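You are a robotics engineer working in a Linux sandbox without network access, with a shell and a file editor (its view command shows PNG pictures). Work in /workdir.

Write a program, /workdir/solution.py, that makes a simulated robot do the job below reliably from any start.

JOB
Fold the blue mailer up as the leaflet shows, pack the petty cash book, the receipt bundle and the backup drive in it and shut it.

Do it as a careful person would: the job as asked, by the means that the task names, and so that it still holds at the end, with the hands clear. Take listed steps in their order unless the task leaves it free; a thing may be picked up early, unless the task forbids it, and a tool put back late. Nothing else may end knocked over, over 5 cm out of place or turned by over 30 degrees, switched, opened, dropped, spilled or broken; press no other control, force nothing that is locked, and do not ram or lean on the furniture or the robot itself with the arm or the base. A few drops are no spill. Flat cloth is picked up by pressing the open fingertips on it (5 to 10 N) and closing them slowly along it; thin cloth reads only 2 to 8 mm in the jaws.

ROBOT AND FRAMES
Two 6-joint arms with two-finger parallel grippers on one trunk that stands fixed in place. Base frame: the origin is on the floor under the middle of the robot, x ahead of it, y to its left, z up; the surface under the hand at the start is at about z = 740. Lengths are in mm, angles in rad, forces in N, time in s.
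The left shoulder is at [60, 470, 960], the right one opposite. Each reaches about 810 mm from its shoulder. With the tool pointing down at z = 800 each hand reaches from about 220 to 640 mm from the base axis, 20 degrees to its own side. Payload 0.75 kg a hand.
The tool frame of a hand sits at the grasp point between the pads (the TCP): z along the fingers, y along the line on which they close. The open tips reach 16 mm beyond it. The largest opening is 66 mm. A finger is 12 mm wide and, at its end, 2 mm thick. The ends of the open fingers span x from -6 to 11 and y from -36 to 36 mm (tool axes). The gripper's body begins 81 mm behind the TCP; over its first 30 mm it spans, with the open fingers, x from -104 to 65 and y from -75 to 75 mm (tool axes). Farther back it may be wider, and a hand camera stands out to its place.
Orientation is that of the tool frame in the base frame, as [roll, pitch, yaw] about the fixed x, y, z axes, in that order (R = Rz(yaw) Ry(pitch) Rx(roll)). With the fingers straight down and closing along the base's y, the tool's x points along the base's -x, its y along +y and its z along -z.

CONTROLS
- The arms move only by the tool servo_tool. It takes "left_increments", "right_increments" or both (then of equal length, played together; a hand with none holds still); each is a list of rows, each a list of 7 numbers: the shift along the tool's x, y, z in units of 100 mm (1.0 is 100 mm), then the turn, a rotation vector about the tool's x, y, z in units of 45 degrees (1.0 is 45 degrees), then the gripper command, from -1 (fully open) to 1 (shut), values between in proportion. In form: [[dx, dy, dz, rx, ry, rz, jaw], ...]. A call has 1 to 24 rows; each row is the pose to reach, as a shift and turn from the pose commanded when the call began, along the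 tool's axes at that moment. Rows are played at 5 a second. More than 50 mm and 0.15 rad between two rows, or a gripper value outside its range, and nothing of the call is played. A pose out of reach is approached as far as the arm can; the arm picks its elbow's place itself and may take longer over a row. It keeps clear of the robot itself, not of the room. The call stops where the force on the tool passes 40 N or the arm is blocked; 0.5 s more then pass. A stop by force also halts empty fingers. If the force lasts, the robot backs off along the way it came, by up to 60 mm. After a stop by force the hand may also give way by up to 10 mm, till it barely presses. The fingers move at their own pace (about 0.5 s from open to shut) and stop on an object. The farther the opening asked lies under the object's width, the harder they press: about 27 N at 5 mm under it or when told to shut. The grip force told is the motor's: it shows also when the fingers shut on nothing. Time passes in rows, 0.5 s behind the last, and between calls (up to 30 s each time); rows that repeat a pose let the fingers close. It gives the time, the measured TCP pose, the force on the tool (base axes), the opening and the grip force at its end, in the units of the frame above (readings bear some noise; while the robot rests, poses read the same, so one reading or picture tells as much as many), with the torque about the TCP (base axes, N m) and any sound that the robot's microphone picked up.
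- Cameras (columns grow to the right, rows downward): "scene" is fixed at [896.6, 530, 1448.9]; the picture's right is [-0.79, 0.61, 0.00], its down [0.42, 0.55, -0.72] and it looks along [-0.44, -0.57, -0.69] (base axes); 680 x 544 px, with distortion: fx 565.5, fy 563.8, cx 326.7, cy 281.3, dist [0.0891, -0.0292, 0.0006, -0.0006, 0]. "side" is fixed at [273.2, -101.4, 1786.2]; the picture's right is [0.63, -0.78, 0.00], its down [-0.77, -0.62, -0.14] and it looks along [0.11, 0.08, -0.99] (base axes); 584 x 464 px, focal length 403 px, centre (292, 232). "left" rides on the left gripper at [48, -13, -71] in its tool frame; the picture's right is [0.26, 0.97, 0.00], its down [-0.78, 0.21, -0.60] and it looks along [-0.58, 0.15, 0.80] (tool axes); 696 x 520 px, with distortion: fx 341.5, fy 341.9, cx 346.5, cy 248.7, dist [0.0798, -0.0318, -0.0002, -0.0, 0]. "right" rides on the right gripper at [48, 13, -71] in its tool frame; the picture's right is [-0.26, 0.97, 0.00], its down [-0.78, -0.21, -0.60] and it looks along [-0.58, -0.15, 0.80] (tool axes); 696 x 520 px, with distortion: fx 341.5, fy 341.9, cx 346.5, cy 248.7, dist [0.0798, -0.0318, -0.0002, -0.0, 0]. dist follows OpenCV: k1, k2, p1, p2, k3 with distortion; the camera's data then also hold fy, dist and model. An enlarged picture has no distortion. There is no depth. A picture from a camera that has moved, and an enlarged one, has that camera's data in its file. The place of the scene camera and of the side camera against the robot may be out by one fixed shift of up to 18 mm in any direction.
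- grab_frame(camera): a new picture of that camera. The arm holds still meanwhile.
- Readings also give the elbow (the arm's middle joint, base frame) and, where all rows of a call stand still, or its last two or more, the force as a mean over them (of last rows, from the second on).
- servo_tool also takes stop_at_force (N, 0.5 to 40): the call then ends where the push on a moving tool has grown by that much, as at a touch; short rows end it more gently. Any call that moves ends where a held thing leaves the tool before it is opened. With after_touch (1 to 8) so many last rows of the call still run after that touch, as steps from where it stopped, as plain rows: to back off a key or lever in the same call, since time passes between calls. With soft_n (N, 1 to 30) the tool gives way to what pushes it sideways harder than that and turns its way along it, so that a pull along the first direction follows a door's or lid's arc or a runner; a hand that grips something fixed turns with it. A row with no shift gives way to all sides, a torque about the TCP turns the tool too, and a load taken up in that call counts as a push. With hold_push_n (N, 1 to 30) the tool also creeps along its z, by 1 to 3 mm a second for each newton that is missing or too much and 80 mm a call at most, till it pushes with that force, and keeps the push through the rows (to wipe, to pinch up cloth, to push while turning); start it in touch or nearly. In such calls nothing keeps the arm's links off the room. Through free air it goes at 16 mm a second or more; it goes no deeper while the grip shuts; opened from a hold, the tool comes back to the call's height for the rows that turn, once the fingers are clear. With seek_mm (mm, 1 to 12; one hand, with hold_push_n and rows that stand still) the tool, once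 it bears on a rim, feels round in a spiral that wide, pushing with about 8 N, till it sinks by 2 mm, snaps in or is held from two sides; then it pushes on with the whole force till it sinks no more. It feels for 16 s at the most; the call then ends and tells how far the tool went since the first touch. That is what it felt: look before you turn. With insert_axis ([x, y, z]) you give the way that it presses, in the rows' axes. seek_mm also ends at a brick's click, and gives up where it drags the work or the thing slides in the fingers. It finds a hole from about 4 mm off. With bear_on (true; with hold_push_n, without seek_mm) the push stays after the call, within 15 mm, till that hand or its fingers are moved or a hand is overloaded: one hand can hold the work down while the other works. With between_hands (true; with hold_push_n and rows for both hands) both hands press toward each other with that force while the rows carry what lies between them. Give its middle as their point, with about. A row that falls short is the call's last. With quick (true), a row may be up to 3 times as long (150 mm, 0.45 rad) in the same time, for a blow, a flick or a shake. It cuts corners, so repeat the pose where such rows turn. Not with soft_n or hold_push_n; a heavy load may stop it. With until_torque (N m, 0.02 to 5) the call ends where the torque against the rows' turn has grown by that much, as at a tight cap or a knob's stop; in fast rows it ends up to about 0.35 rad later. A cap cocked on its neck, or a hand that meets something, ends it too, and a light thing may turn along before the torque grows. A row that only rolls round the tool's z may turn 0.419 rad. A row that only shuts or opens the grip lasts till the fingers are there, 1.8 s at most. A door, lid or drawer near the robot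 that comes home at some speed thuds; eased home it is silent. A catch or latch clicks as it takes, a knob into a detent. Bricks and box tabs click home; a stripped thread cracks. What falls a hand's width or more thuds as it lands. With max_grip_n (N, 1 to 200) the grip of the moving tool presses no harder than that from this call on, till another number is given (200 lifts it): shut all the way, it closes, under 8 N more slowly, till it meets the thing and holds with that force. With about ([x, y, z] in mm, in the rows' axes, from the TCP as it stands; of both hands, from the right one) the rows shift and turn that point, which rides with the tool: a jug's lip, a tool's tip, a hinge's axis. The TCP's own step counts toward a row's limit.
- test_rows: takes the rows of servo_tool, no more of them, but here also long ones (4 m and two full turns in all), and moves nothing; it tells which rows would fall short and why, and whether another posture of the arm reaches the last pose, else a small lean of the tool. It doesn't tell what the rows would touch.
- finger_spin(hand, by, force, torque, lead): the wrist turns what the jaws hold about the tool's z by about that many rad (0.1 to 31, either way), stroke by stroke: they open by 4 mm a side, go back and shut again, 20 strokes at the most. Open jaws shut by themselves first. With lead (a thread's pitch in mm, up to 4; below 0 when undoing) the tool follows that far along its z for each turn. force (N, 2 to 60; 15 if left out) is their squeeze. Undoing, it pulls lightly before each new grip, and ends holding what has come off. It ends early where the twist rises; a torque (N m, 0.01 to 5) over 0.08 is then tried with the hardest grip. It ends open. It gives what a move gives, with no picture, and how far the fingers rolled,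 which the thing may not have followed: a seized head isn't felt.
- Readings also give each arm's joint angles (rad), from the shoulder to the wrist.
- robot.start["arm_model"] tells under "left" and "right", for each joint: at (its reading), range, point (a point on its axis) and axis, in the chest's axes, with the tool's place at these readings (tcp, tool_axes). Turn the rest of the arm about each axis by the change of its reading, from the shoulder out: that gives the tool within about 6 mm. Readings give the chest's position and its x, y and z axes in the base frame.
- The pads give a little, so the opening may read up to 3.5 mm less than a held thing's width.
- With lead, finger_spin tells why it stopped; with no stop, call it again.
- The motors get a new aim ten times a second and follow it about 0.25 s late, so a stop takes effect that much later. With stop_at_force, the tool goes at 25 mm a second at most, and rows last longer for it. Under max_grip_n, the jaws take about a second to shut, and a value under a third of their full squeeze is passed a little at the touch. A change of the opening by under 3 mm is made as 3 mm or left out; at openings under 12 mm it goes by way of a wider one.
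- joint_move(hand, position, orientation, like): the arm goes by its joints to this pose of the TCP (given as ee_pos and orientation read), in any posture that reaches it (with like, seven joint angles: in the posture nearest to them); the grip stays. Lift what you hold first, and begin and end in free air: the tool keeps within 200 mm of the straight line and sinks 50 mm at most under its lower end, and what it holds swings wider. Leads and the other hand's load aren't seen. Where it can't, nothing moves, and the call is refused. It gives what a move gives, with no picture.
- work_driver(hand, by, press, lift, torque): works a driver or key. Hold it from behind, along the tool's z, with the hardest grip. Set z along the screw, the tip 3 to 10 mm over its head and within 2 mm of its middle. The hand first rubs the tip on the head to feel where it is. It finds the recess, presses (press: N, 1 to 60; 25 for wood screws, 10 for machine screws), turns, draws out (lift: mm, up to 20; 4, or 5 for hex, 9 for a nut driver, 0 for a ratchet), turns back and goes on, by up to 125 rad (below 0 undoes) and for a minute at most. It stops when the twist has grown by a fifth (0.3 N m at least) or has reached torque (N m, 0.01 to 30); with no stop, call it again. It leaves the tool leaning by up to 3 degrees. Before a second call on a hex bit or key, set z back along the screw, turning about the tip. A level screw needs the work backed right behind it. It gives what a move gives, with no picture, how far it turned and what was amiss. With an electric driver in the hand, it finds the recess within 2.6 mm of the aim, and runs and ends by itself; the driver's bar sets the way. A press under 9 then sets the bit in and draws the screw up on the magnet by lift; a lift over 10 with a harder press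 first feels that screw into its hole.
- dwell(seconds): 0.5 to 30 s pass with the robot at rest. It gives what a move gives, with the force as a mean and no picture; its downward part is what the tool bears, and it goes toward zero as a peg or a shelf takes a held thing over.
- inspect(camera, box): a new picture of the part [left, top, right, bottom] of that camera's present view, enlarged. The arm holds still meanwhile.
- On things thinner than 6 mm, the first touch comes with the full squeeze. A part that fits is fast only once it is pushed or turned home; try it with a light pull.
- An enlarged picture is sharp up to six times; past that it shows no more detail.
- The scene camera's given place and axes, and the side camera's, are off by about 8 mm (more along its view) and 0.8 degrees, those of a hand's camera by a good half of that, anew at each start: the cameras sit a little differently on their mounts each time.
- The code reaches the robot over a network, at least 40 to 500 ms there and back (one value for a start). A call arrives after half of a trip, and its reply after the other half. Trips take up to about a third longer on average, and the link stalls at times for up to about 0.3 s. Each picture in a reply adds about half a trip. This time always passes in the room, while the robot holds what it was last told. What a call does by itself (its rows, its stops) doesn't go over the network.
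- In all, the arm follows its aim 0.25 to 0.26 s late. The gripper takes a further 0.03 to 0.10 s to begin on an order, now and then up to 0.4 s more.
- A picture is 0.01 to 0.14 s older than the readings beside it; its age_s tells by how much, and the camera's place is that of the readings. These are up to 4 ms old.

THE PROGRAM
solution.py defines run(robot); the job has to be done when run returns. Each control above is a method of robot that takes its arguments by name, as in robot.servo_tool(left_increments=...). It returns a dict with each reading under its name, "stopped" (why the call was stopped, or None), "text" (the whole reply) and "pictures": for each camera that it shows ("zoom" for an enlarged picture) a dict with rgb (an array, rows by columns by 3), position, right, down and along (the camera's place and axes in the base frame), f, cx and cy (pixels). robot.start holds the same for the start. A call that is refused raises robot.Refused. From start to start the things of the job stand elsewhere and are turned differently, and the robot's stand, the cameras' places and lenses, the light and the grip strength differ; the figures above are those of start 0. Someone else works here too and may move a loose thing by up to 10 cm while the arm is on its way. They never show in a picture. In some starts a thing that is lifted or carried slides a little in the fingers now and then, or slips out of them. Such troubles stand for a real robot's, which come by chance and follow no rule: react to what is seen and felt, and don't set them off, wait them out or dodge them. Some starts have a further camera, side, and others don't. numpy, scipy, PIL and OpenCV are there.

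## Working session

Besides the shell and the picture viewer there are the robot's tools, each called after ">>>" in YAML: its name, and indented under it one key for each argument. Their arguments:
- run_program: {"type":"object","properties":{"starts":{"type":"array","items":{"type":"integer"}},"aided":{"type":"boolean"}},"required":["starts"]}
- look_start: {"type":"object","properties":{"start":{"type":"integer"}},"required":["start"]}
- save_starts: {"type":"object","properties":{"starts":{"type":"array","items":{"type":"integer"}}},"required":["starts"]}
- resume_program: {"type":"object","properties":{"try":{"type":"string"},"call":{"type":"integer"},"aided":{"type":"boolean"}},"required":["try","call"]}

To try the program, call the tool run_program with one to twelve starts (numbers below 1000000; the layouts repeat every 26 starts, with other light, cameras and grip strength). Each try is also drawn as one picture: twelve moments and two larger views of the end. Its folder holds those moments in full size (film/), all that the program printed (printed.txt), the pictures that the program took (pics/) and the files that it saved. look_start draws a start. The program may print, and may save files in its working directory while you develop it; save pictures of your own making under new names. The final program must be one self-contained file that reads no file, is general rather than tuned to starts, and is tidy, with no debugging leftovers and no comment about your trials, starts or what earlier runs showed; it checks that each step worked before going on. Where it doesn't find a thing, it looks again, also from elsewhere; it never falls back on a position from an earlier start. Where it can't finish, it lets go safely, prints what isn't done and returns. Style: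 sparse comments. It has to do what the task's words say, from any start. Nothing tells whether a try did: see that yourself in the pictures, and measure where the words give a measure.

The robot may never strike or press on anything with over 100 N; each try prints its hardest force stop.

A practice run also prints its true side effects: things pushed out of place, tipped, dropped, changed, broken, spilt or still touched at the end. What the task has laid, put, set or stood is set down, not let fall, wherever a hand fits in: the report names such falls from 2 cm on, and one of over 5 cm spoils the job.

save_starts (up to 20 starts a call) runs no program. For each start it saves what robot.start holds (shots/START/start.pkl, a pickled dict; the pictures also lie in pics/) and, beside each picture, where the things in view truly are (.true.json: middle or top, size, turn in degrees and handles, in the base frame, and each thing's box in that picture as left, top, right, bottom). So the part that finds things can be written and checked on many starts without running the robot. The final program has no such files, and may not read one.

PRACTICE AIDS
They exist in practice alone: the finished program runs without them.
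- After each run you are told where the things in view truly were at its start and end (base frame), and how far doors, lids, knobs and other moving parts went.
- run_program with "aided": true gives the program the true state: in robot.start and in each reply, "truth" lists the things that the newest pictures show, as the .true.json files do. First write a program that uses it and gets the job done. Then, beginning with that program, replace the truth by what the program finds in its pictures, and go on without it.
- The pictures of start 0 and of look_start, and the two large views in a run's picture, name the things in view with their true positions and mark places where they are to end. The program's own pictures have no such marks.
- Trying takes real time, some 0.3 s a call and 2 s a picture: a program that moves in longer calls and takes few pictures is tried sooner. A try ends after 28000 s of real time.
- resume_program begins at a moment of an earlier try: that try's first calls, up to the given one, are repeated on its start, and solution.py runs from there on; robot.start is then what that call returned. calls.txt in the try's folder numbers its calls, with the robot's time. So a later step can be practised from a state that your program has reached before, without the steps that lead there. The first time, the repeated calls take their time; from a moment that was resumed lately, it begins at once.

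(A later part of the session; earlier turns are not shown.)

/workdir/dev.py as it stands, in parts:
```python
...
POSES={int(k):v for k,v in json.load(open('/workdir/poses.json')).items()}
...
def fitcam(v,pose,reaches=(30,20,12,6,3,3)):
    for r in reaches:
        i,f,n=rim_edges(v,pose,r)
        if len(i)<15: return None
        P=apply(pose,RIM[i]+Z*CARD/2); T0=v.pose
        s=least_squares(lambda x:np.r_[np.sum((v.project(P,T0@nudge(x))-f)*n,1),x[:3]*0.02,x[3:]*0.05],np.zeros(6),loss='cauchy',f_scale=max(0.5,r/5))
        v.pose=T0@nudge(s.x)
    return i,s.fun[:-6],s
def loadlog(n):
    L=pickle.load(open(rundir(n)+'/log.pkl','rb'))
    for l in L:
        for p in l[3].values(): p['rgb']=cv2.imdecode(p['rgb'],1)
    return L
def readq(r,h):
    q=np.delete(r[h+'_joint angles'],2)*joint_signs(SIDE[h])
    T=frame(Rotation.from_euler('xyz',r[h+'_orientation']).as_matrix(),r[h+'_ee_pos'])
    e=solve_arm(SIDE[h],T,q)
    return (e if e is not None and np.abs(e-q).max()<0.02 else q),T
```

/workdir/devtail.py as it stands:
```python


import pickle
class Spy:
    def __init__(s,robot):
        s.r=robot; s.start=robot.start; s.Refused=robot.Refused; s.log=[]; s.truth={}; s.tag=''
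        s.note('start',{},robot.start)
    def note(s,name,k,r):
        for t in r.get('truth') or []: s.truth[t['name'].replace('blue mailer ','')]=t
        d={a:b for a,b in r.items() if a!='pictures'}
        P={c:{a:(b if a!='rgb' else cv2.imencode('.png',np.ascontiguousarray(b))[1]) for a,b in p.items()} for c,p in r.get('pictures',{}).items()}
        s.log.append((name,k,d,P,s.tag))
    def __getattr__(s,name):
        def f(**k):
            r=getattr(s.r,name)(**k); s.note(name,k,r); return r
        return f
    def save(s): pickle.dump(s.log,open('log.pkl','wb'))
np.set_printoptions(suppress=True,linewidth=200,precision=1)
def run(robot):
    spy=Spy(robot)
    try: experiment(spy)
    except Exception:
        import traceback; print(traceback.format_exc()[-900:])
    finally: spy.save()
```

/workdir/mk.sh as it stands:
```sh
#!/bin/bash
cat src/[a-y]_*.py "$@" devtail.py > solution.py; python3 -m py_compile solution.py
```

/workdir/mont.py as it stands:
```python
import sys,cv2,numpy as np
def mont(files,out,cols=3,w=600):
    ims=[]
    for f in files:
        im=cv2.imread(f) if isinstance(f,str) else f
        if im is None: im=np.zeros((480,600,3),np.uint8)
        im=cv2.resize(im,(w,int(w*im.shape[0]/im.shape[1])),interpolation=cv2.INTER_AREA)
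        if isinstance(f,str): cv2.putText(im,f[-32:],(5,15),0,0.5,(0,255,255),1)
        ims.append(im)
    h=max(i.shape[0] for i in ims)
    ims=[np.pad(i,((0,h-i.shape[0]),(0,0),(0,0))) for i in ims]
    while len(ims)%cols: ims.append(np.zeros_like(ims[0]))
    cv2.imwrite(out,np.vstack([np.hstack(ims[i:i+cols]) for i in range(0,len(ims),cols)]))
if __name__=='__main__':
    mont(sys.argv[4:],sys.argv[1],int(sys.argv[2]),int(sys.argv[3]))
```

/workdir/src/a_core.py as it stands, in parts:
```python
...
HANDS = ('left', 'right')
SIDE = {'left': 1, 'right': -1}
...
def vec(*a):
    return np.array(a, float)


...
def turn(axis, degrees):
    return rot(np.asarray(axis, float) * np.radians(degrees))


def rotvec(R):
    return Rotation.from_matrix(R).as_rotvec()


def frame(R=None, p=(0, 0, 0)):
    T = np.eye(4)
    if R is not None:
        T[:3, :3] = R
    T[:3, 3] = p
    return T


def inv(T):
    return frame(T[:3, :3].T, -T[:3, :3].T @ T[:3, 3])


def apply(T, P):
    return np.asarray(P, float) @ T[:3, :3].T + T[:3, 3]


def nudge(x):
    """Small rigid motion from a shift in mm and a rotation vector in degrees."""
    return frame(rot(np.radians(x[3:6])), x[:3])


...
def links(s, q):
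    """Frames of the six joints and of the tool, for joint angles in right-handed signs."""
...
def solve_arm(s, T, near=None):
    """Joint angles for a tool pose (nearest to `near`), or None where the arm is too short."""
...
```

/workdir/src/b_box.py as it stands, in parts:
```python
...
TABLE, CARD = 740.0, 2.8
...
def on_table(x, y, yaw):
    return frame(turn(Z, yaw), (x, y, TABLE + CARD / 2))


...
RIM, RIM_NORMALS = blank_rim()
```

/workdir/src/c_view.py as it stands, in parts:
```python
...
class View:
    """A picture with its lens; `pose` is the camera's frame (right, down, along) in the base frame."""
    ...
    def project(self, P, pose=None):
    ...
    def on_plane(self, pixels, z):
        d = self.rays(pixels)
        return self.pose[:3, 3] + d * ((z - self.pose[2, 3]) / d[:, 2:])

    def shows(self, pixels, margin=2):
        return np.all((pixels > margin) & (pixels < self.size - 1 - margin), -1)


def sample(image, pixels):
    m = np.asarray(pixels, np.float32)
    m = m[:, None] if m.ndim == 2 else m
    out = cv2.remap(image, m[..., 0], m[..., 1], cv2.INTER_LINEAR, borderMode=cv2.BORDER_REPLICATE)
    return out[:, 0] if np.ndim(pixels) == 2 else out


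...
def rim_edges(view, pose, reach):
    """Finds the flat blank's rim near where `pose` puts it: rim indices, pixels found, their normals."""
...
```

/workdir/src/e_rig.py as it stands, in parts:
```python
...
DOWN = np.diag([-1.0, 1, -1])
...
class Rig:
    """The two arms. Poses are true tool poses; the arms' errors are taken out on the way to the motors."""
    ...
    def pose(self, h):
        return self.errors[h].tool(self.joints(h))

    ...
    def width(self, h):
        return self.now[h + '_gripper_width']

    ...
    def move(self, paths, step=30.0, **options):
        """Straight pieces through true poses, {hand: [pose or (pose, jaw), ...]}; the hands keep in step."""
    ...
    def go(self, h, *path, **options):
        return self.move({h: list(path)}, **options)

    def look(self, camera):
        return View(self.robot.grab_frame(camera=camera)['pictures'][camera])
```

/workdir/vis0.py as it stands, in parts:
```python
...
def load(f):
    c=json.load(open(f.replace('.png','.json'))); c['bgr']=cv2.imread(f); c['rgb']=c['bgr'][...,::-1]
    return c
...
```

>>> run_program:
  starts: [0,5,15]
  aided: true

```text
start 0: the program ran to its end; ended at 259 s after 135 calls; force stops 0; side effects: none; picture: runs/004_start0/film.png
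truly, at the start (base frame, mm): blue mailer middle [327.0, 29.0, 741.0], turned -94.0 degrees; petty cash book middle [589.0, -198.0, 748.0], turned 42.0 degrees; blue mailer inside top [331.0, 28.0, 743.0], turned -94.0 degrees; receipt bundle middle [451.0, -220.0, 748.0], turned 59.0 degrees; backup drive middle [578.0, 288.0, 748.0], turned -13.0 degrees; blue mailer left back ear middle [437.0, 156.0, 741.0], turned to 0.0 degrees (shut 90.0, open 0.0); blue mailer left outer wall middle [338.0, 171.0, 741.0], turned to 0.0 degrees (shut 90.0, open 0.0); blue mailer left wall top middle [341.0, 209.0, 741.0], turned to 0.0 degrees (shut 90.0, open 0.0); blue mailer left inner wall middle [344.0, 246.0, 741.0], turned to 0.0 degrees (shut 90.0, open 0.0); blue mailer back wall middle [428.0, 21.0, 741.0], turned to -0.0 degrees (shut 90.0, open 0.0); blue mailer left lid wing middle [537.0, 136.0, 741.0], turned to 0.0 degrees (shut 90.0, open 0.0); blue mailer left front ear middle [238.0, 171.0, 741.0], turned to -0.0 degrees (shut 90.0, open 0.0); blue mailer lid middle [527.0, 14.0, 741.0], turned to 0.0 degrees (shut 90.0, open 0.0); blue mailer front wall middle [227.0, 36.0, 741.0], turned to 0.0 degrees (shut 90.0, open 0.0); blue mailer right front ear middle [218.0, -98.0, 741.0], turned to -0.0 degrees (shut 90.0, open 0.0); blue mailer right outer wall middle [317.0, -114.0, 741.0], turned to 0.0 degrees (shut 90.0, open 0.0)
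truly, at the end (base frame, mm): blue mailer middle [327.0, 29.0, 741.0], turned -94.0 degrees; petty cash book middle [589.0, -198.0, 748.0], turned 42.0 degrees; blue mailer inside top [331.0, 28.0, 743.0], turned -94.0 degrees; receipt bundle middle [451.0, -220.0, 748.0], turned 59.0 degrees; backup drive middle [578.0, 288.0, 748.0], turned -13.0 degrees; blue mailer left inner wall middle [344.0, 246.0, 741.0], turned to 0.0 degrees (shut 90.0, open 0.0); blue mailer left wall top middle [341.0, 209.0, 741.0], turned to 0.0 degrees (shut 90.0, open 0.0); blue mailer right inner wall middle [311.0, -189.0, 741.0], turned to 0.0 degrees (shut 90.0, open 0.0); blue mailer left outer wall middle [338.0, 171.0, 741.0], turned to 0.0 degrees (shut 90.0, open 0.0); blue mailer right wall top middle [314.0, -152.0, 741.0], turned to 0.0 degrees (shut 90.0, open 0.0); blue mailer left front ear middle [238.0, 171.0, 741.0], turned to -0.0 degrees (shut 90.0, open 0.0); signing cloth middle [604.0, -446.0, 759.0], its own corners [[501.0, -395.0, 747.0], [564.0, -464.0, 741.0], [695.0, -493.0, 748.0], [670.0, -352.0, 743.0]], 26% lying open; blue mailer left back ear middle [437.0, 156.0, 741.0], turned to 0.0 degrees (shut 90.0, open 0.0); blue mailer right outer wall middle [317.0, -114.0, 741.0], turned to 0.0 degrees (shut 90.0, open 0.0); blue mailer right back ear middle [417.0, -113.0, 741.0], turned to 0.0 degrees (shut 90.0, open 0.0); blue mailer right front ear middle [218.0, -98.0, 741.0], turned to -0.0 degrees (shut 90.0, open 0.0)
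truly, parts that move: blue mailer left back ear turns from 90 (shut) to 0 (open) degrees: 0 at the start, 0 to 0 on the way, 0 at the end; blue mailer left outer wall turns from 90 (shut) to 0 (open) degrees: 0 at the start, 0 to 0 on the way, 0 at the end; blue mailer left wall top turns from 90 (shut) to 0 (open) degrees: 0 at the start, 0 to 0 on the way, 0 at the end; blue mailer left inner wall turns from 90 (shut) to 0 (open) degrees: 0 at the start, 0 to 0 on the way, 0 at the end; blue mailer back wall turns from 90 (shut) to 0 (open) degrees: -0 at the start, -0 to -0 on the way, -0 at the end; blue mailer left lid wing turns from 90 (shut) to 0 (open) degrees: 0 at the start, 0 to 0 on the way, 0 at the end; blue mailer left front ear turns from 90 (shut) to 0 (open) degrees: -0 at the start, -0 to -0 on the way, -0 at the end; blue mailer lid turns from 90 (shut) to 0 (open) degrees: 0 at the start, 0 to 0 on the way, 0 at the end

start 5: the program ran to its end; ended at 193 s after 135 calls; force stops 0; side effects: none; picture: runs/004_start5/film.png
truly, at the start (base frame, mm): blue mailer middle [324.0, 103.0, 741.0], turned -85.0 degrees; petty cash book middle [609.0, -144.0, 748.0], turned 82.0 degrees; blue mailer inside top [327.0, 104.0, 743.0], turned -85.0 degrees; receipt bundle middle [428.0, -277.0, 748.0], turned -16.0 degrees; backup drive middle [646.0, 255.0, 748.0], turned 68.0 degrees; blue mailer right front ear middle [237.0, -40.0, 741.0], turned to -0.0 degrees (shut 90.0, open 0.0); blue mailer right wall top middle [340.0, -77.0, 741.0], turned to 0.0 degrees (shut 90.0, open 0.0); blue mailer right outer wall middle [337.0, -39.0, 741.0], turned to 0.0 degrees (shut 90.0, open 0.0); blue mailer right inner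 wall middle [344.0, -114.0, 741.0], turned to 0.0 degrees (shut 90.0, open 0.0); blue mailer right back ear middle [435.0, -22.0, 741.0], turned to 0.0 degrees (shut 90.0, open 0.0); blue mailer front wall middle [223.0, 94.0, 741.0], turned to 0.0 degrees (shut 90.0, open 0.0); blue mailer back wall middle [424.0, 113.0, 741.0], turned to -0.0 degrees (shut 90.0, open 0.0); blue mailer right lid wing middle [535.0, -1.0, 741.0], turned to 0.0 degrees (shut 90.0, open 0.0); blue mailer left front ear middle [212.0, 229.0, 741.0], turned to -0.0 degrees (shut 90.0, open 0.0); blue mailer left outer wall middle [310.0, 246.0, 741.0], turned to 0.0 degrees (shut 90.0, open 0.0); blue mailer left wall top middle [307.0, 284.0, 741.0], turned to 0.0 degrees (shut 90.0, open 0.0)
truly, at the end (base frame, mm): blue mailer middle [324.0, 103.0, 741.0], turned -85.0 degrees; petty cash book middle [609.0, -144.0, 748.0], turned 82.0 degrees; blue mailer inside top [327.0, 104.0, 743.0], turned -85.0 degrees; receipt bundle middle [428.0, -277.0, 748.0], turned -16.0 degrees; backup drive middle [646.0, 255.0, 748.0], turned 68.0 degrees; blue mailer left inner wall middle [303.0, 321.0, 741.0], turned to 0.0 degrees (shut 90.0, open 0.0); blue mailer left wall top middle [307.0, 284.0, 741.0], turned to 0.0 degrees (shut 90.0, open 0.0); blue mailer left outer wall middle [310.0, 246.0, 741.0], turned to 0.0 degrees (shut 90.0, open 0.0); blue mailer left back ear middle [410.0, 247.0, 741.0], turned to 0.0 degrees (shut 90.0, open 0.0); blue mailer left front ear middle [212.0, 229.0, 741.0], turned to -0.0 degrees (shut 90.0, open 0.0); blue mailer left lid wing middle [513.0, 244.0, 741.0], turned to 0.0 degrees (shut 90.0, open 0.0); blue mailer right inner wall middle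 [344.0, -114.0, 741.0], turned to 0.0 degrees (shut 90.0, open 0.0); blue mailer back wall middle [424.0, 113.0, 741.0], turned to -0.0 degrees (shut 90.0, open 0.0); signing cloth middle [654.0, -446.0, 759.0], its own corners [[551.0, -395.0, 747.0], [614.0, -464.0, 741.0], [745.0, -493.0, 748.0], [720.0, -352.0, 743.0]], 26% lying open; blue mailer right wall top middle [340.0, -77.0, 741.0], turned to 0.0 degrees (shut 90.0, open 0.0); blue mailer front wall middle [223.0, 94.0, 741.0], turned to 0.0 degrees (shut 90.0, open 0.0)
truly, parts that move: blue mailer right front ear turns from 90 (shut) to 0 (open) degrees: -0 at the start, -0 to -0 on the way, -0 at the end; blue mailer right wall top turns from 90 (shut) to 0 (open) degrees: 0 at the start, 0 to 0 on the way, 0 at the end; blue mailer right outer wall turns from 90 (shut) to 0 (open) degrees: 0 at the start, 0 to 0 on the way, 0 at the end; blue mailer right inner wall turns from 90 (shut) to 0 (open) degrees: 0 at the start, 0 to 0 on the way, 0 at the end; blue mailer right back ear turns from 90 (shut) to 0 (open) degrees: 0 at the start, 0 to 0 on the way, 0 at the end; blue mailer front wall turns from 90 (shut) to 0 (open) degrees: 0 at the start, 0 to 0 on the way, 0 at the end; blue mailer back wall turns from 90 (shut) to 0 (open) degrees: -0 at the start, -0 to -0 on the way, -0 at the end; blue mailer right lid wing turns from 90 (shut) to 0 (open) degrees: 0 at the start, 0 to 0 on the way, 0 at the end

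start 15: the program ran to its end; ended at 245 s after 135 calls; force stops 0; side effects: none; picture: runs/004_start15/film.png
truly, at the start (base frame, mm): blue mailer middle [335.0, 11.0, 741.0], turned -92.0 degrees; petty cash book middle [694.0, -173.0, 748.0], turned 175.0 degrees; blue mailer inside top [339.0, 10.0, 743.0], turned -92.0 degrees; receipt bundle middle [517.0, -294.0, 748.0], turned -155.0 degrees; backup drive middle [722.0, 280.0, 748.0], turned -37.0 degrees; blue mailer left outer wall middle [341.0, 153.0, 741.0], turned to 0.0 degrees (shut 90.0, open 0.0); blue mailer left wall top middle [342.0, 191.0, 741.0], turned to 0.0 degrees (shut 90.0, open 0.0); blue mailer right inner wall middle [327.0, -207.0, 741.0], turned to 0.0 degrees (shut 90.0, open 0.0); blue mailer right wall top middle [329.0, -170.0, 741.0], turned to 0.0 degrees (shut 90.0, open 0.0); blue mailer left front ear middle [241.0, 149.0, 741.0], turned to -0.0 degrees (shut 90.0, open 0.0); blue mailer left inner wall middle [344.0, 229.0, 741.0], turned to 0.0 degrees (shut 90.0, open 0.0); blue mailer right outer wall middle [330.0, -132.0, 741.0], turned to 0.0 degrees (shut 90.0, open 0.0); blue mailer right back ear middle [430.0, -128.0, 741.0], turned to 0.0 degrees (shut 90.0, open 0.0); blue mailer left back ear middle [440.0, 142.0, 741.0], turned to 0.0 degrees (shut 90.0, open 0.0); blue mailer front wall middle [235.0, 14.0, 741.0], turned to 0.0 degrees (shut 90.0, open 0.0); blue mailer back wall middle [437.0, 7.0, 741.0], turned to -0.0 degrees (shut 90.0, open 0.0)
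truly, at the end (base frame, mm): blue mailer middle [335.0, 11.0, 741.0], turned -92.0 degrees; petty cash book middle [694.0, -173.0, 748.0], turned 175.0 degrees; blue mailer inside top [339.0, 10.0, 743.0], turned -92.0 degrees; receipt bundle middle [517.0, -294.0, 748.0], turned -155.0 degrees; backup drive middle [722.0, 280.0, 748.0], turned -37.0 degrees; blue mailer left inner wall middle [344.0, 229.0, 741.0], turned to 0.0 degrees (shut 90.0, open 0.0); blue mailer right inner wall middle [327.0, -207.0, 741.0], turned to 0.0 degrees (shut 90.0, open 0.0); blue mailer left wall top middle [342.0, 191.0, 741.0], turned to 0.0 degrees (shut 90.0, open 0.0); blue mailer right wall top middle [329.0, -170.0, 741.0], turned to 0.0 degrees (shut 90.0, open 0.0); blue mailer left outer wall middle [341.0, 153.0, 741.0], turned to 0.0 degrees (shut 90.0, open 0.0); blue mailer left front ear middle [241.0, 149.0, 741.0], turned to -0.0 degrees (shut 90.0, open 0.0); blue mailer right outer wall middle [330.0, -132.0, 741.0], turned to 0.0 degrees (shut 90.0, open 0.0); blue mailer left back ear middle [440.0, 142.0, 741.0], turned to 0.0 degrees (shut 90.0, open 0.0); blue mailer right back ear middle [430.0, -128.0, 741.0], turned to 0.0 degrees (shut 90.0, open 0.0); blue mailer right front ear middle [231.0, -121.0, 741.0], turned to -0.0 degrees (shut 90.0, open 0.0); signing cloth middle [654.0, -446.0, 759.0], its own corners [[551.0, -395.0, 747.0], [614.0, -464.0, 741.0], [745.0, -493.0, 748.0], [720.0, -352.0, 743.0]], 26% lying open
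truly, parts that move: blue mailer left outer wall turns from 90 (shut) to 0 (open) degrees: 0 at the start, 0 to 0 on the way, 0 at the end; blue mailer left wall top turns from 90 (shut) to 0 (open) degrees: 0 at the start, 0 to 0 on the way, 0 at the end; blue mailer right inner wall turns from 90 (shut) to 0 (open) degrees: 0 at the start, 0 to 0 on the way, 0 at the end; blue mailer right wall top turns from 90 (shut) to 0 (open) degrees: 0 at the start, 0 to 0 on the way, 0 at the end; blue mailer left front ear turns from 90 (shut) to 0 (open) degrees: -0 at the start, -0 to -0 on the way, -0 at the end; blue mailer left inner wall turns from 90 (shut) to 0 (open) degrees: 0 at the start, 0 to 0 on the way, 0 at the end; blue mailer right outer wall turns from 90 (shut) to 0 (open) degrees: 0 at the start, 0 to 0 on the way, 0 at the end; blue mailer right back ear turns from 90 (shut) to 0 (open) degrees: 0 at the start, 0 to 0 on the way, 0 at the end
```

```bash
cd /workdir; sed -i "s|def rundir(n): .*|def rundir(n): return glob.glob(f'/workdir/runs/{int(n):03d}_*')[0] if str(n).isdigit() else glob.glob(f'/workdir/runs/*{n}')[0]|" dev.py
cat > cal1.py <<'E'
from dev import *
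def coarse(v,pose):
    a=apply(pose,RIM-6*RIM_NORMALS); b=apply(pose,RIM+6*RIM_NORMALS)
    m=((v.rgb[...,2]>1.35*v.rgb[...,0]+10)&(v.rgb[...,2]>70)).astype(np.float32)
    g=((v.rgb[...,2]<1.25*v.rgb[...,0])&(v.rgb[...,0]>60)).astype(np.float32)
    m=cv2.GaussianBlur(m,(0,0),3); g=cv2.GaussianBlur(g,(0,0),3)
    best=(-1e9,None)
    for rx in np.arange(-7,7.1,1):
      for ry in np.arange(-7,7.1,1):
        for rz in (-4,-2,0,2,4):
            T=v.pose@nudge(vec(0,0,0,rx,ry,rz)); pa,pb=v.project(a,T),v.project(b,T); ok=v.shows(pa)&v.shows(pb)
            sc=(sample(m,pa)*sample(g,pb))[ok].sum()
            if sc>best[0]: best=(sc,T)
    v.pose=best[1]
D=[]
for s in (0,5,15):
    L=loadlog(f'004_start{s}'); pose=on_table(*POSES[s]); last=None; hist={h:[] for h in HANDS}
    for name,k,r,P,_ in L:
        if 'left_ee_pos' in r:
            last=r
            for h in HANDS:
                if h+'_increments' in k or name=='start' or k.get('hand')==h: hist[h].append(readq(r,h)[0])
        if name=='grab_frame' and k['camera'] in HANDS:
            h=k['camera']; v=View(P[h]); T0=v.pose.copy(); coarse(v,pose); res=fitcam(v,pose,(14,10,6,3,3))
            if res is None: continue
            q,T=readq(last,h)
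            i,f,n=rim_edges(v,pose,3)
            J=res[2].jac; sd=np.sqrt(np.diag(np.linalg.inv(J.T@J)))*0.3
            D.append(dict(s=s,h=h,q=q,T=T,T0=T0,cam=v.pose,n=len(i),med=np.median(np.abs(res[1])),sd=sd,i=i,f=f,nn=n,qprev=hist[h][-2],F=last[h+'_force'],M=last[h+'_moment'],v=v))
            v.rgb=v.blue=v.hidden=None
pickle.dump(D,open('cal.pkl','wb'))
for d in D[:20]:
    M=inv(d['T'])@d['T0']; Tt=d['cam']@inv(M)
    print(d['s'],d['h'],d['n'],round(d['med'],2),d['sd'][:3].max().round(1),Tt[:3,3]-d['T'][:3,3],np.degrees(rotvec(Tt[:3,:3]@d['T'][:3,:3].T)),M[:3,3])
print(len(D))
E
python3 cal1.py
```

```text
0 left 177 0.1 0.3 [ 0.78  8.06 -2.68] [-1.22  0.9  -0.16] [ 47.85 -13.21 -71.26]
0 left 207 0.1 0.2 [ 5.5  -4.38 -0.5 ] [-2.19  1.15  0.02] [ 49.01 -11.76 -71.18]
0 left 103 0.11 0.5 [ 6.96  5.82 -1.  ] [-1.5   1.79  0.05] [ 47.99 -13.05 -70.75]
0 left 270 0.11 0.1 [-3.1   4.24 -4.1 ] [-1.15  0.48  0.42] [ 47.43 -14.99 -71.71]
0 left 103 0.12 0.1 [ 7.86 -0.31 -0.49] [-2.07  1.24  0.67] [ 47.98 -11.69 -70.66]
0 left 205 0.13 0.2 [-0.14 -2.92 -4.61] [-1.13  1.91  0.2 ] [ 48.94 -12.06 -71.05]
0 left 119 0.07 0.3 [ 1.6  -6.66  2.24] [-1.55  1.99  0.01] [ 48.35 -13.02 -70.35]
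0 left 87 0.06 0.3 [-7.5  -0.2  -2.87] [-0.7   2.21  0.5 ] [ 48.87 -13.43 -70.81]
0 left 163 0.05 0.1 [-5.49 -2.32  0.05] [-1.14  1.49  0.19] [ 49.27 -12.93 -70.48]
0 left 96 0.08 0.3 [-7.54  3.02 -1.37] [-0.96  1.43  0.35] [ 47.7  -13.84 -70.98]
0 left 114 0.07 0.5 [-6.77  5.31 -3.2 ] [-0.77  2.11 -0.12] [ 49.63 -12.63 -71.51]
0 left 134 0.08 0.4 [ 5.63 -1.68  0.02] [-1.16  2.29 -0.06] [ 48.47 -12.03 -70.17]
0 left 145 0.16 0.1 [-1.87  0.13 -7.81] [-0.45  2.39  0.58] [ 49.18 -13.2  -70.2 ]
0 left 132 0.14 0.2 [ 1.62  2.98 -8.61] [-0.01  2.57  0.84] [ 48.17 -11.84 -70.43]
0 left 103 0.16 0.4 [-1.44 -0.54 -6.53] [-0.95  2.51  0.75] [ 50.   -13.34 -69.83]
0 left 145 0.14 0.4 [ 5.29 -0.19 -0.16] [-1.83  1.87 -1.42] [ 48.03 -12.09 -71.18]
0 left 243 0.07 0.2 [-5.09 -2.22  2.25] [-1.68  0.39  0.02] [ 47.89 -13.48 -71.39]
0 left 242 0.1 0.1 [-2.48 -2.26 -4.57] [-0.65  2.65 -0.16] [ 48.55 -12.39 -70.38]
0 left 198 0.06 0.3 [-5.32 -4.04  0.83] [-1.95  1.64 -0.53] [ 49.32 -13.03 -71.33]
0 left 123 0.06 0.6 [-3.9  -4.16 -0.44] [-0.89  1.97 -0.67] [ 48.49 -12.55 -70.26]
192
```

```bash
cd /workdir; cat > cal2.py <<'E'
from dev import *
D=[d for d in pickle.load(open('cal.pkl','rb')) if d['med']<0.3 and d['sd'][:3].max()<1.0]
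MM={}
for h in HANDS:
    Ms=[inv(d['T'])@d['T0'] for d in D if d['h']==h]
    MM[h]=frame(Rotation.from_matrix([m[:3,:3] for m in Ms]).mean().as_matrix(),np.mean([m[:3,3] for m in Ms],0))
for d in D: d['q']=solve_arm(SIDE[d['h']],d['T0']@inv(MM[d['h']]),d['q'])
AX=[Z,Y,Y,X,Y,X]
def grav(s,q):
    F=links(s,q); coms=[(1,(20,0,200),0.8),(2,(100,0,0),0.35),(3,(50,0,0),0.35),(4,(40,0,30),0.1),(5,(50,0,25),0.7)]
    t=np.zeros(6)
    for j in range(6):
        for k,c,m in coms:
            if k>=j: t[j]+=np.cross(apply(F[k],c)-F[j][:3,3],-Z*m*9.81)@(F[j][:3,:3]@AX[j])/1000
    return t
def model(d,x,terms):
    s=SIDE[d['h']]; q=d['q']; dq=x[:6].copy(); k=12; t=d['tau']; B=np.eye(4)
    if 'c' in terms: dq+=x[k:k+6]*t; k+=6
    if 'b' in terms: dq+=x[k:k+6]*np.tanh(t/0.02); k+=6
    if 'd' in terms: dq+=x[k:k+6]*np.sign(q-d['qprev']); k+=6
    if 'g' in terms: dq+=x[k:k+6]*q; k+=6
    if 's' in terms: dq+=x[k:k+6]*np.sin(q)+x[k+6:k+12]*np.cos(q); k+=12
    if 'B' in terms: B=frame(None,(330,0,740))@nudge(x[k:k+6])@frame(None,(-330,0,-740)); k+=6
    return B@links(s,q+np.radians(dq))[-1]@MM[d['h']]@nudge(x[6:12])
def resid(x,S,terms):
    o=[]
    for d in S:
        C=model(d,x,terms); tip=inv(MM[d['h']])[:3,3]
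        o.append(np.r_[apply(C,tip)-apply(d['cam'],tip),np.degrees(rotvec(C[:3,:3]@d['cam'][:3,:3].T))*3])
    return np.array(o)
for d in D: d['tau']=grav(SIDE[d['h']],d['q'])
if __name__=='__main__':
  for h in HANDS: print(MM[h][:3,3],np.degrees(rotvec(MM[h][:3,:3])))
  for s in (0,5,15):
    for h in HANDS:
        S=[d for d in D if d['s']==s and d['h']==h]
        for terms in ('','c','cb','cd','cg','cs','cB','cbB'):
            n=12+6*len(terms)+6*('s' in terms)
            r=least_squares(lambda x:np.r_[resid(x,S,terms).ravel(),x*0.05],np.zeros(n))
            e=resid(r.x,S,terms)
            if s==0 or terms in('c','cb','cbB'): print(s,h,len(S),terms,np.sqrt((e**2).mean(0)), r.x.round(1) if terms in('cb',) else '')
E
python3 cal2.py
```

```text
Traceback (most recent call last):
  File "/workdir/cal2.py", line 31, in <module>
    for d in D: d['tau']=grav(SIDE[d['h']],d['q'])
                         ~~~~^^^^^^^^^^^^^^^^^^^^^
  File "/workdir/cal2.py", line 10, in grav
    F=links(s,q); coms=[(1,(20,0,200),0.8),(2,(100,0,0),0.35),(3,(50,0,0),0.35),(4,(40,0,30),0.1),(5,(50,0,25),0.7)]
  File "/workdir/src/a_core.py", line 89, in links
    T = frame(rot(Z * q[0]), (60, 470 * s, 960))
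                      ~^^^
TypeError: 'NoneType' object is not subscriptable
```

```bash
cd /workdir; sed -i "s/^AX=\[Z/D=[d for d in D if d['q'] is not None]\nAX=[Z/" cal2.py; python3 cal2.py
```

```text
[ 48.21 -12.68 -70.86] [-31.17 -23.97  72.43]
[ 48.22  12.7  -70.8 ] [-25.7  -33.37 100.79]
0 left 32  [0.49 0.73 0.72 0.64 0.48 0.44] 
0 left 32 c [0.46 0.75 0.59 0.67 0.46 0.42] 
0 left 32 cb [0.44 0.76 0.59 0.65 0.47 0.42] [ 1.   0.1 -0.2 -2.2  0.5  1.   0.3  4.   6.   0.1 -0.6  0.4 -0.  -0.   0.2  0.1 -0.   1.4 -0.   0.1 -0.2 -0.  -0.1 -0. ]
0 left 32 cd [0.46 0.75 0.59 0.66 0.45 0.41] 
0 left 32 cg [0.45 0.76 0.57 0.68 0.44 0.42] 
0 left 32 cs [0.47 0.73 0.54 0.66 0.45 0.37] 
0 left 32 cB [0.43 0.79 0.52 0.42 0.3  0.34] 
0 left 32 cbB [0.42 0.79 0.52 0.42 0.31 0.34] 
0 right 32  [0.76 1.23 0.97 0.53 0.34 0.63] 
0 right 32 c [0.72 1.16 0.9  0.58 0.39 0.46] 
0 right 32 cb [0.72 1.16 0.9  0.58 0.4  0.45] [-0.3 -0.4  0.2  2.4 -0.9  0.2  0.5 -7.1 -0.6 -0.1 -0.  -0.3  0.  -0.   0.1  1.5  0.4 -2.1 -0.  -0.4  0.2  0.  -0.   0. ]
0 right 32 cd [0.71 1.15 0.88 0.58 0.39 0.47] 
0 right 32 cg [0.68 0.8  0.87 0.58 0.39 0.53] 
0 right 32 cs [0.62 0.73 0.89 0.59 0.41 0.53] 
0 right 32 cB [0.51 0.69 0.55 0.32 0.27 0.27] 
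0 right 32 cbB [0.5  0.67 0.56 0.33 0.29 0.26] 
5 left 31 c [0.6  1.08 0.82 1.01 0.75 0.46] 
5 left 31 cb [0.6  1.09 0.82 1.01 0.75 0.45] [ 0.1 -0.3  0.2 -1.  -0.3 -1.3 -1.6 -3.5  0.1 -0.4  0.1  0.2  0.   0.  -0.1  0.9  0.6 -0.6  0.  -0.3  0.2 -0.  -0.   0. ]
5 left 31 cbB [0.57 1.04 0.76 0.92 0.75 0.42] 
5 right 31 c [0.56 0.64 0.58 0.43 0.26 0.24] 
5 right 31 cb [0.55 0.64 0.58 0.43 0.27 0.24] [-0.7 -0.4  0.1  2.4 -1.1  2.   1.2  0.2 -4.6 -0.2 -0.7  0.7 -0.   0.   0.3  0.5  0.9 -0.  -0.  -0.4  0.1  0.  -0.1 -0. ]
5 right 31 cbB [0.38 0.46 0.55 0.34 0.19 0.18] 
15 left 31 c [0.75 0.77 0.77 0.47 0.46 0.43] 
15 left 31 cb [0.74 0.78 0.77 0.46 0.44 0.43] [-0.   0.   0.1 -0.2  0.2  0.8  1.2  4.8  4.8  0.5  0.  -0.2  0.  -0.  -0.1  0.6  0.8 -0.   0.   0.   0.1  0.  -0.1  0. ]
15 left 31 cbB [0.68 0.71 0.53 0.36 0.36 0.36] 
15 right 31 c [1.01 1.27 0.77 0.88 0.71 0.61] 
15 right 31 cb [1.01 1.27 0.77 0.87 0.71 0.61] [ 0.6  0.9 -0.5 -3.1  2.7 -0.8  0.5  3.1  7.1  0.6  1.1 -0.7 -0.  -0.1 -0.3 -0.6  0.2  0.1  0.   0.9 -0.5  0.  -0.   0.1]
15 right 31 cbB [0.63 0.7  0.62 0.41 0.33 0.42] 
```

```bash
cd /workdir; cat > cal3.py <<'E'
from dev import *
D=[d for d in pickle.load(open('cal.pkl','rb')) if d['med']<0.3 and d['sd'][:3].max()<1.0]
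pts=[]
for d in D:
    v=d['v']; pose=on_table(*POSES[d['s']])
    P=apply(inv(pose),v.on_plane(d['f'],TABLE+CARD)); N=RIM_NORMALS[d['i']]
    off=np.sum((P-RIM[d['i']])*N,1); c=apply(inv(pose),v.pose[:3,3])-P
    facing=np.sum(c*N,1)/c[:,2]
    pts.append(np.c_[d['i'],off,facing,np.linalg.norm(c,axis=1)])
pts=np.vstack(pts)
for lo,hi in[(-3,-1),(-1,-.5),(-.5,0),(0,.5),(.5,1),(1,3)]:
    m=(pts[:,2]>lo)&(pts[:,2]<hi); print(lo,hi,m.sum(),np.median(pts[m,1]).round(2))
key=np.round(np.c_[RIM[:,0],np.abs(RIM[:,1])],1); out=[]
for k in np.unique(key,axis=0):
    idx=np.flatnonzero((key==k).all(1)); m=np.isin(pts[:,0],idx)
    if m.sum()>5 and abs(np.median(pts[m,1]))>0.35: out.append(f'{k[0]:.0f},{k[1]:.0f}:{np.median(pts[m,1]):.1f}')
print(' '.join(out))
E
python3 cal3.py
cat > e3.py <<'E'
def shot(robot,rig,h,cam,half=150,back=60):
    v=View(robot.start['pictures'][cam]); T=rig.pose(h); p=apply(T,(-10,0,-back))
    c=v.project(p); r=half*v.focal[0]/apply(inv(v.pose),p)[2]
    robot.inspect(camera=cam,box=[int(c[0]-r*1.25),int(c[1]-r),int(c[0]+r*1.25),int(c[1]+r)])
def experiment(robot):
    rig=Rig(robot)
    park={h:frame(DOWN,(330,400*SIDE[h],1030)) for h in HANDS}
    rig.move({h:[park[h]] for h in HANDS})
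    rig.look('scene'); rig.look('side')
    h='left'
    for yaw in (-90,-45,0,45,90):
        rig.go(h,frame(turn(Z,yaw)@DOWN,(380,200,800)))
        shot(robot,rig,h,'scene',170,110); shot(robot,rig,h,'scene',65,35)
    for yaw,j in ((90,1),(45,1),(0,1),(0,0),(0,-1)):
        rig.go(h,(frame(turn(Z,yaw)@DOWN,(380,200,800)),j));rig.go(h,(frame(turn(Z,yaw)@DOWN,(380,200,800)),j))
        print(rig.width(h))
        shot(robot,rig,h,'scene',65,35); rig.look(h)
    rig.go(h,frame(DOWN,(380,200,900)))
    for z in (900,860,820,780,760):
      for R in (DOWN,turn(Z,90)@DOWN):
        rig.go(h,frame(R,(380,200,z)))
        rows=[[*(R.T@vec(-d,0,0)/100),0,0,0,-1] for d in np.arange(40,280,10)]
        print(z,robot.test_rows(left_increments=rows)['text'][:260])
E
./mk.sh e3.py
```

```text
-3 -1 10040 0.03
-1 -0.5 6908 -0.01
-0.5 0 6463 -0.03
0 0.5 4057 -0.02
0.5 1 961 0.02
1 3 90 0.03
-69,105:0.6 65,178:0.4 69,105:0.4 138,97:0.4 170,144:-0.4 175,147:-0.4 179,150:-0.5 319,89:-0.8 324,84:-0.7
```

>>> run_program:
  starts: [5]
  aided: true

```text
start 5: the program ran to its end; ended at 67 s after 59 calls; force stops 0; side effects: none; picture: runs/005_start5/film.png
truly, at the start (base frame, mm): blue mailer middle [324.0, 103.0, 741.0], turned -85.0 degrees; petty cash book middle [609.0, -144.0, 748.0], turned 82.0 degrees; blue mailer inside top [327.0, 104.0, 743.0], turned -85.0 degrees; receipt bundle middle [428.0, -277.0, 748.0], turned -16.0 degrees; backup drive middle [646.0, 255.0, 748.0], turned 68.0 degrees; blue mailer right front ear middle [237.0, -40.0, 741.0], turned to -0.0 degrees (shut 90.0, open 0.0); blue mailer right wall top middle [340.0, -77.0, 741.0], turned to 0.0 degrees (shut 90.0, open 0.0); blue mailer right outer wall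 middle [337.0, -39.0, 741.0], turned to 0.0 degrees (shut 90.0, open 0.0); blue mailer right inner wall middle [344.0, -114.0, 741.0], turned to 0.0 degrees (shut 90.0, open 0.0); blue mailer right back ear middle [435.0, -22.0, 741.0], turned to 0.0 degrees (shut 90.0, open 0.0); blue mailer front wall middle [223.0, 94.0, 741.0], turned to 0.0 degrees (shut 90.0, open 0.0); blue mailer back wall middle [424.0, 113.0, 741.0], turned to -0.0 degrees (shut 90.0, open 0.0); blue mailer right lid wing middle [535.0, -1.0, 741.0], turned to 0.0 degrees (shut 90.0, open 0.0); blue mailer left front ear middle [212.0, 229.0, 741.0], turned to -0.0 degrees (shut 90.0, open 0.0); blue mailer left outer wall middle [310.0, 246.0, 741.0], turned to 0.0 degrees (shut 90.0, open 0.0); blue mailer left wall top middle [307.0, 284.0, 741.0], turned to 0.0 degrees (shut 90.0, open 0.0)
truly, at the end (base frame, mm): blue mailer middle [324.0, 103.0, 741.0], turned -85.0 degrees; petty cash book middle [609.0, -144.0, 748.0], turned 82.0 degrees; blue mailer inside top [327.0, 104.0, 743.0], turned -85.0 degrees; receipt bundle middle [428.0, -277.0, 748.0], turned -16.0 degrees; backup drive middle [646.0, 255.0, 748.0], turned 68.0 degrees; blue mailer left back ear middle [410.0, 247.0, 741.0], turned to 0.0 degrees (shut 90.0, open 0.0); blue mailer left outer wall middle [310.0, 246.0, 741.0], turned to 0.0 degrees (shut 90.0, open 0.0); blue mailer back wall middle [424.0, 113.0, 741.0], turned to -0.0 degrees (shut 90.0, open 0.0); blue mailer left wall top middle [307.0, 284.0, 741.0], turned to 0.0 degrees (shut 90.0, open 0.0); blue mailer left lid wing middle [513.0, 244.0, 741.0], turned to 0.0 degrees (shut 90.0, open 0.0); blue mailer left inner wall middle [303.0, 321.0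, 741.0], turned to 0.0 degrees (shut 90.0, open 0.0); blue mailer lid middle [523.0, 122.0, 741.0], turned to 0.0 degrees (shut 90.0, open 0.0); blue mailer left front ear middle [212.0, 229.0, 741.0], turned to -0.0 degrees (shut 90.0, open 0.0); blue mailer front wall middle [223.0, 94.0, 741.0], turned to 0.0 degrees (shut 90.0, open 0.0); blue mailer right back ear middle [435.0, -22.0, 741.0], turned to 0.0 degrees (shut 90.0, open 0.0); blue mailer right outer wall middle [337.0, -39.0, 741.0], turned to 0.0 degrees (shut 90.0, open 0.0)
truly, parts that move: blue mailer right front ear turns from 90 (shut) to 0 (open) degrees: -0 at the start, -0 to -0 on the way, -0 at the end; blue mailer right wall top turns from 90 (shut) to 0 (open) degrees: 0 at the start, 0 to 0 on the way, 0 at the end; blue mailer right outer wall turns from 90 (shut) to 0 (open) degrees: 0 at the start, 0 to 0 on the way, 0 at the end; blue mailer right inner wall turns from 90 (shut) to 0 (open) degrees: 0 at the start, 0 to 0 on the way, 0 at the end; blue mailer right back ear turns from 90 (shut) to 0 (open) degrees: 0 at the start, 0 to 0 on the way, 0 at the end; blue mailer front wall turns from 90 (shut) to 0 (open) degrees: 0 at the start, 0 to 0 on the way, 0 at the end; blue mailer back wall turns from 90 (shut) to 0 (open) degrees: -0 at the start, -0 to -0 on the way, -0 at the end; blue mailer right lid wing turns from 90 (shut) to 0 (open) degrees: 0 at the start, 0 to 0 on the way, 0 at the end
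0.0
0.0
0.0
33.1
65.9
900 every row is in reach
900 every row is in reach
860 every row is in reach
860 every row is in reach
820 left hand would fall short: row 17, 18, 19, 20, 21, 22, 23, 24 (row 17: the arm would meet the robot's body; short by 11.0 mm and 0.0 rad; no clear posture reaches the last pose from here)
820 left hand would fall short: row 14, 15, 16, 17, 18, 19, 20, 21, 22, 23, 24 (row 14: the arm would meet the robot's body; short by 12.0 mm and 0.0 rad; no clear posture reaches the last pose from here)
780 left hand would fall short: row 15, 16, 17, 18, 19, 20, 21, 22, 23, 24 (row 15: the arm would meet the robot's body; short by 5.0 mm and 0.0 rad; no clear posture reaches the last pose from here)
780 left hand would fall short: row 12, 13, 14, 15, 16, 17, 18, 19, 20, 21, 22, 23, 24 (row 12: the arm would meet the robot's body; short by 5.0 mm and 0.0 rad; no clear posture reaches the last pose from here)
760 left hand would fall short: row 13, 14, 15, 16, 17, 18, 19, 20, 21, 22, 23, 24 (row 13: the arm would meet the robot's body; short by 11.0 mm and 0.0 rad; no clear posture reaches the last pose from here)
760 left hand would fall short: row 12, 13, 14, 15, 16, 17, 18, 19, 20, 21, 22, 23, 24 (row 12: the arm would meet the robot's body; short by 6.0 mm and 0.0 rad; no clear posture reaches the last pose from here)
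```

```bash
cd /workdir; ls runs/005_start5/pics/*zoom.png | tr '\n' ' ' | sed 's|runs/005_start5/pics/||g'; F=($(ls runs/005_start5/pics/*zoom.png)); python3 mont.py tmp/a.png 3 620 ${F[0]} ${F[4]} ${F[8]} ${F[1]} ${F[5]} ${F[9]} ${F[10]} ${F[11]} ${F[12]}
```

```text
005_zoom.png 006_zoom.png 009_zoom.png 010_zoom.png 012_zoom.png 013_zoom.png 016_zoom.png 017_zoom.png 019_zoom.png 020_zoom.png 024_zoom.png 028_zoom.png 033_zoom.png 037_zoom.png 042_zoom.png 
```

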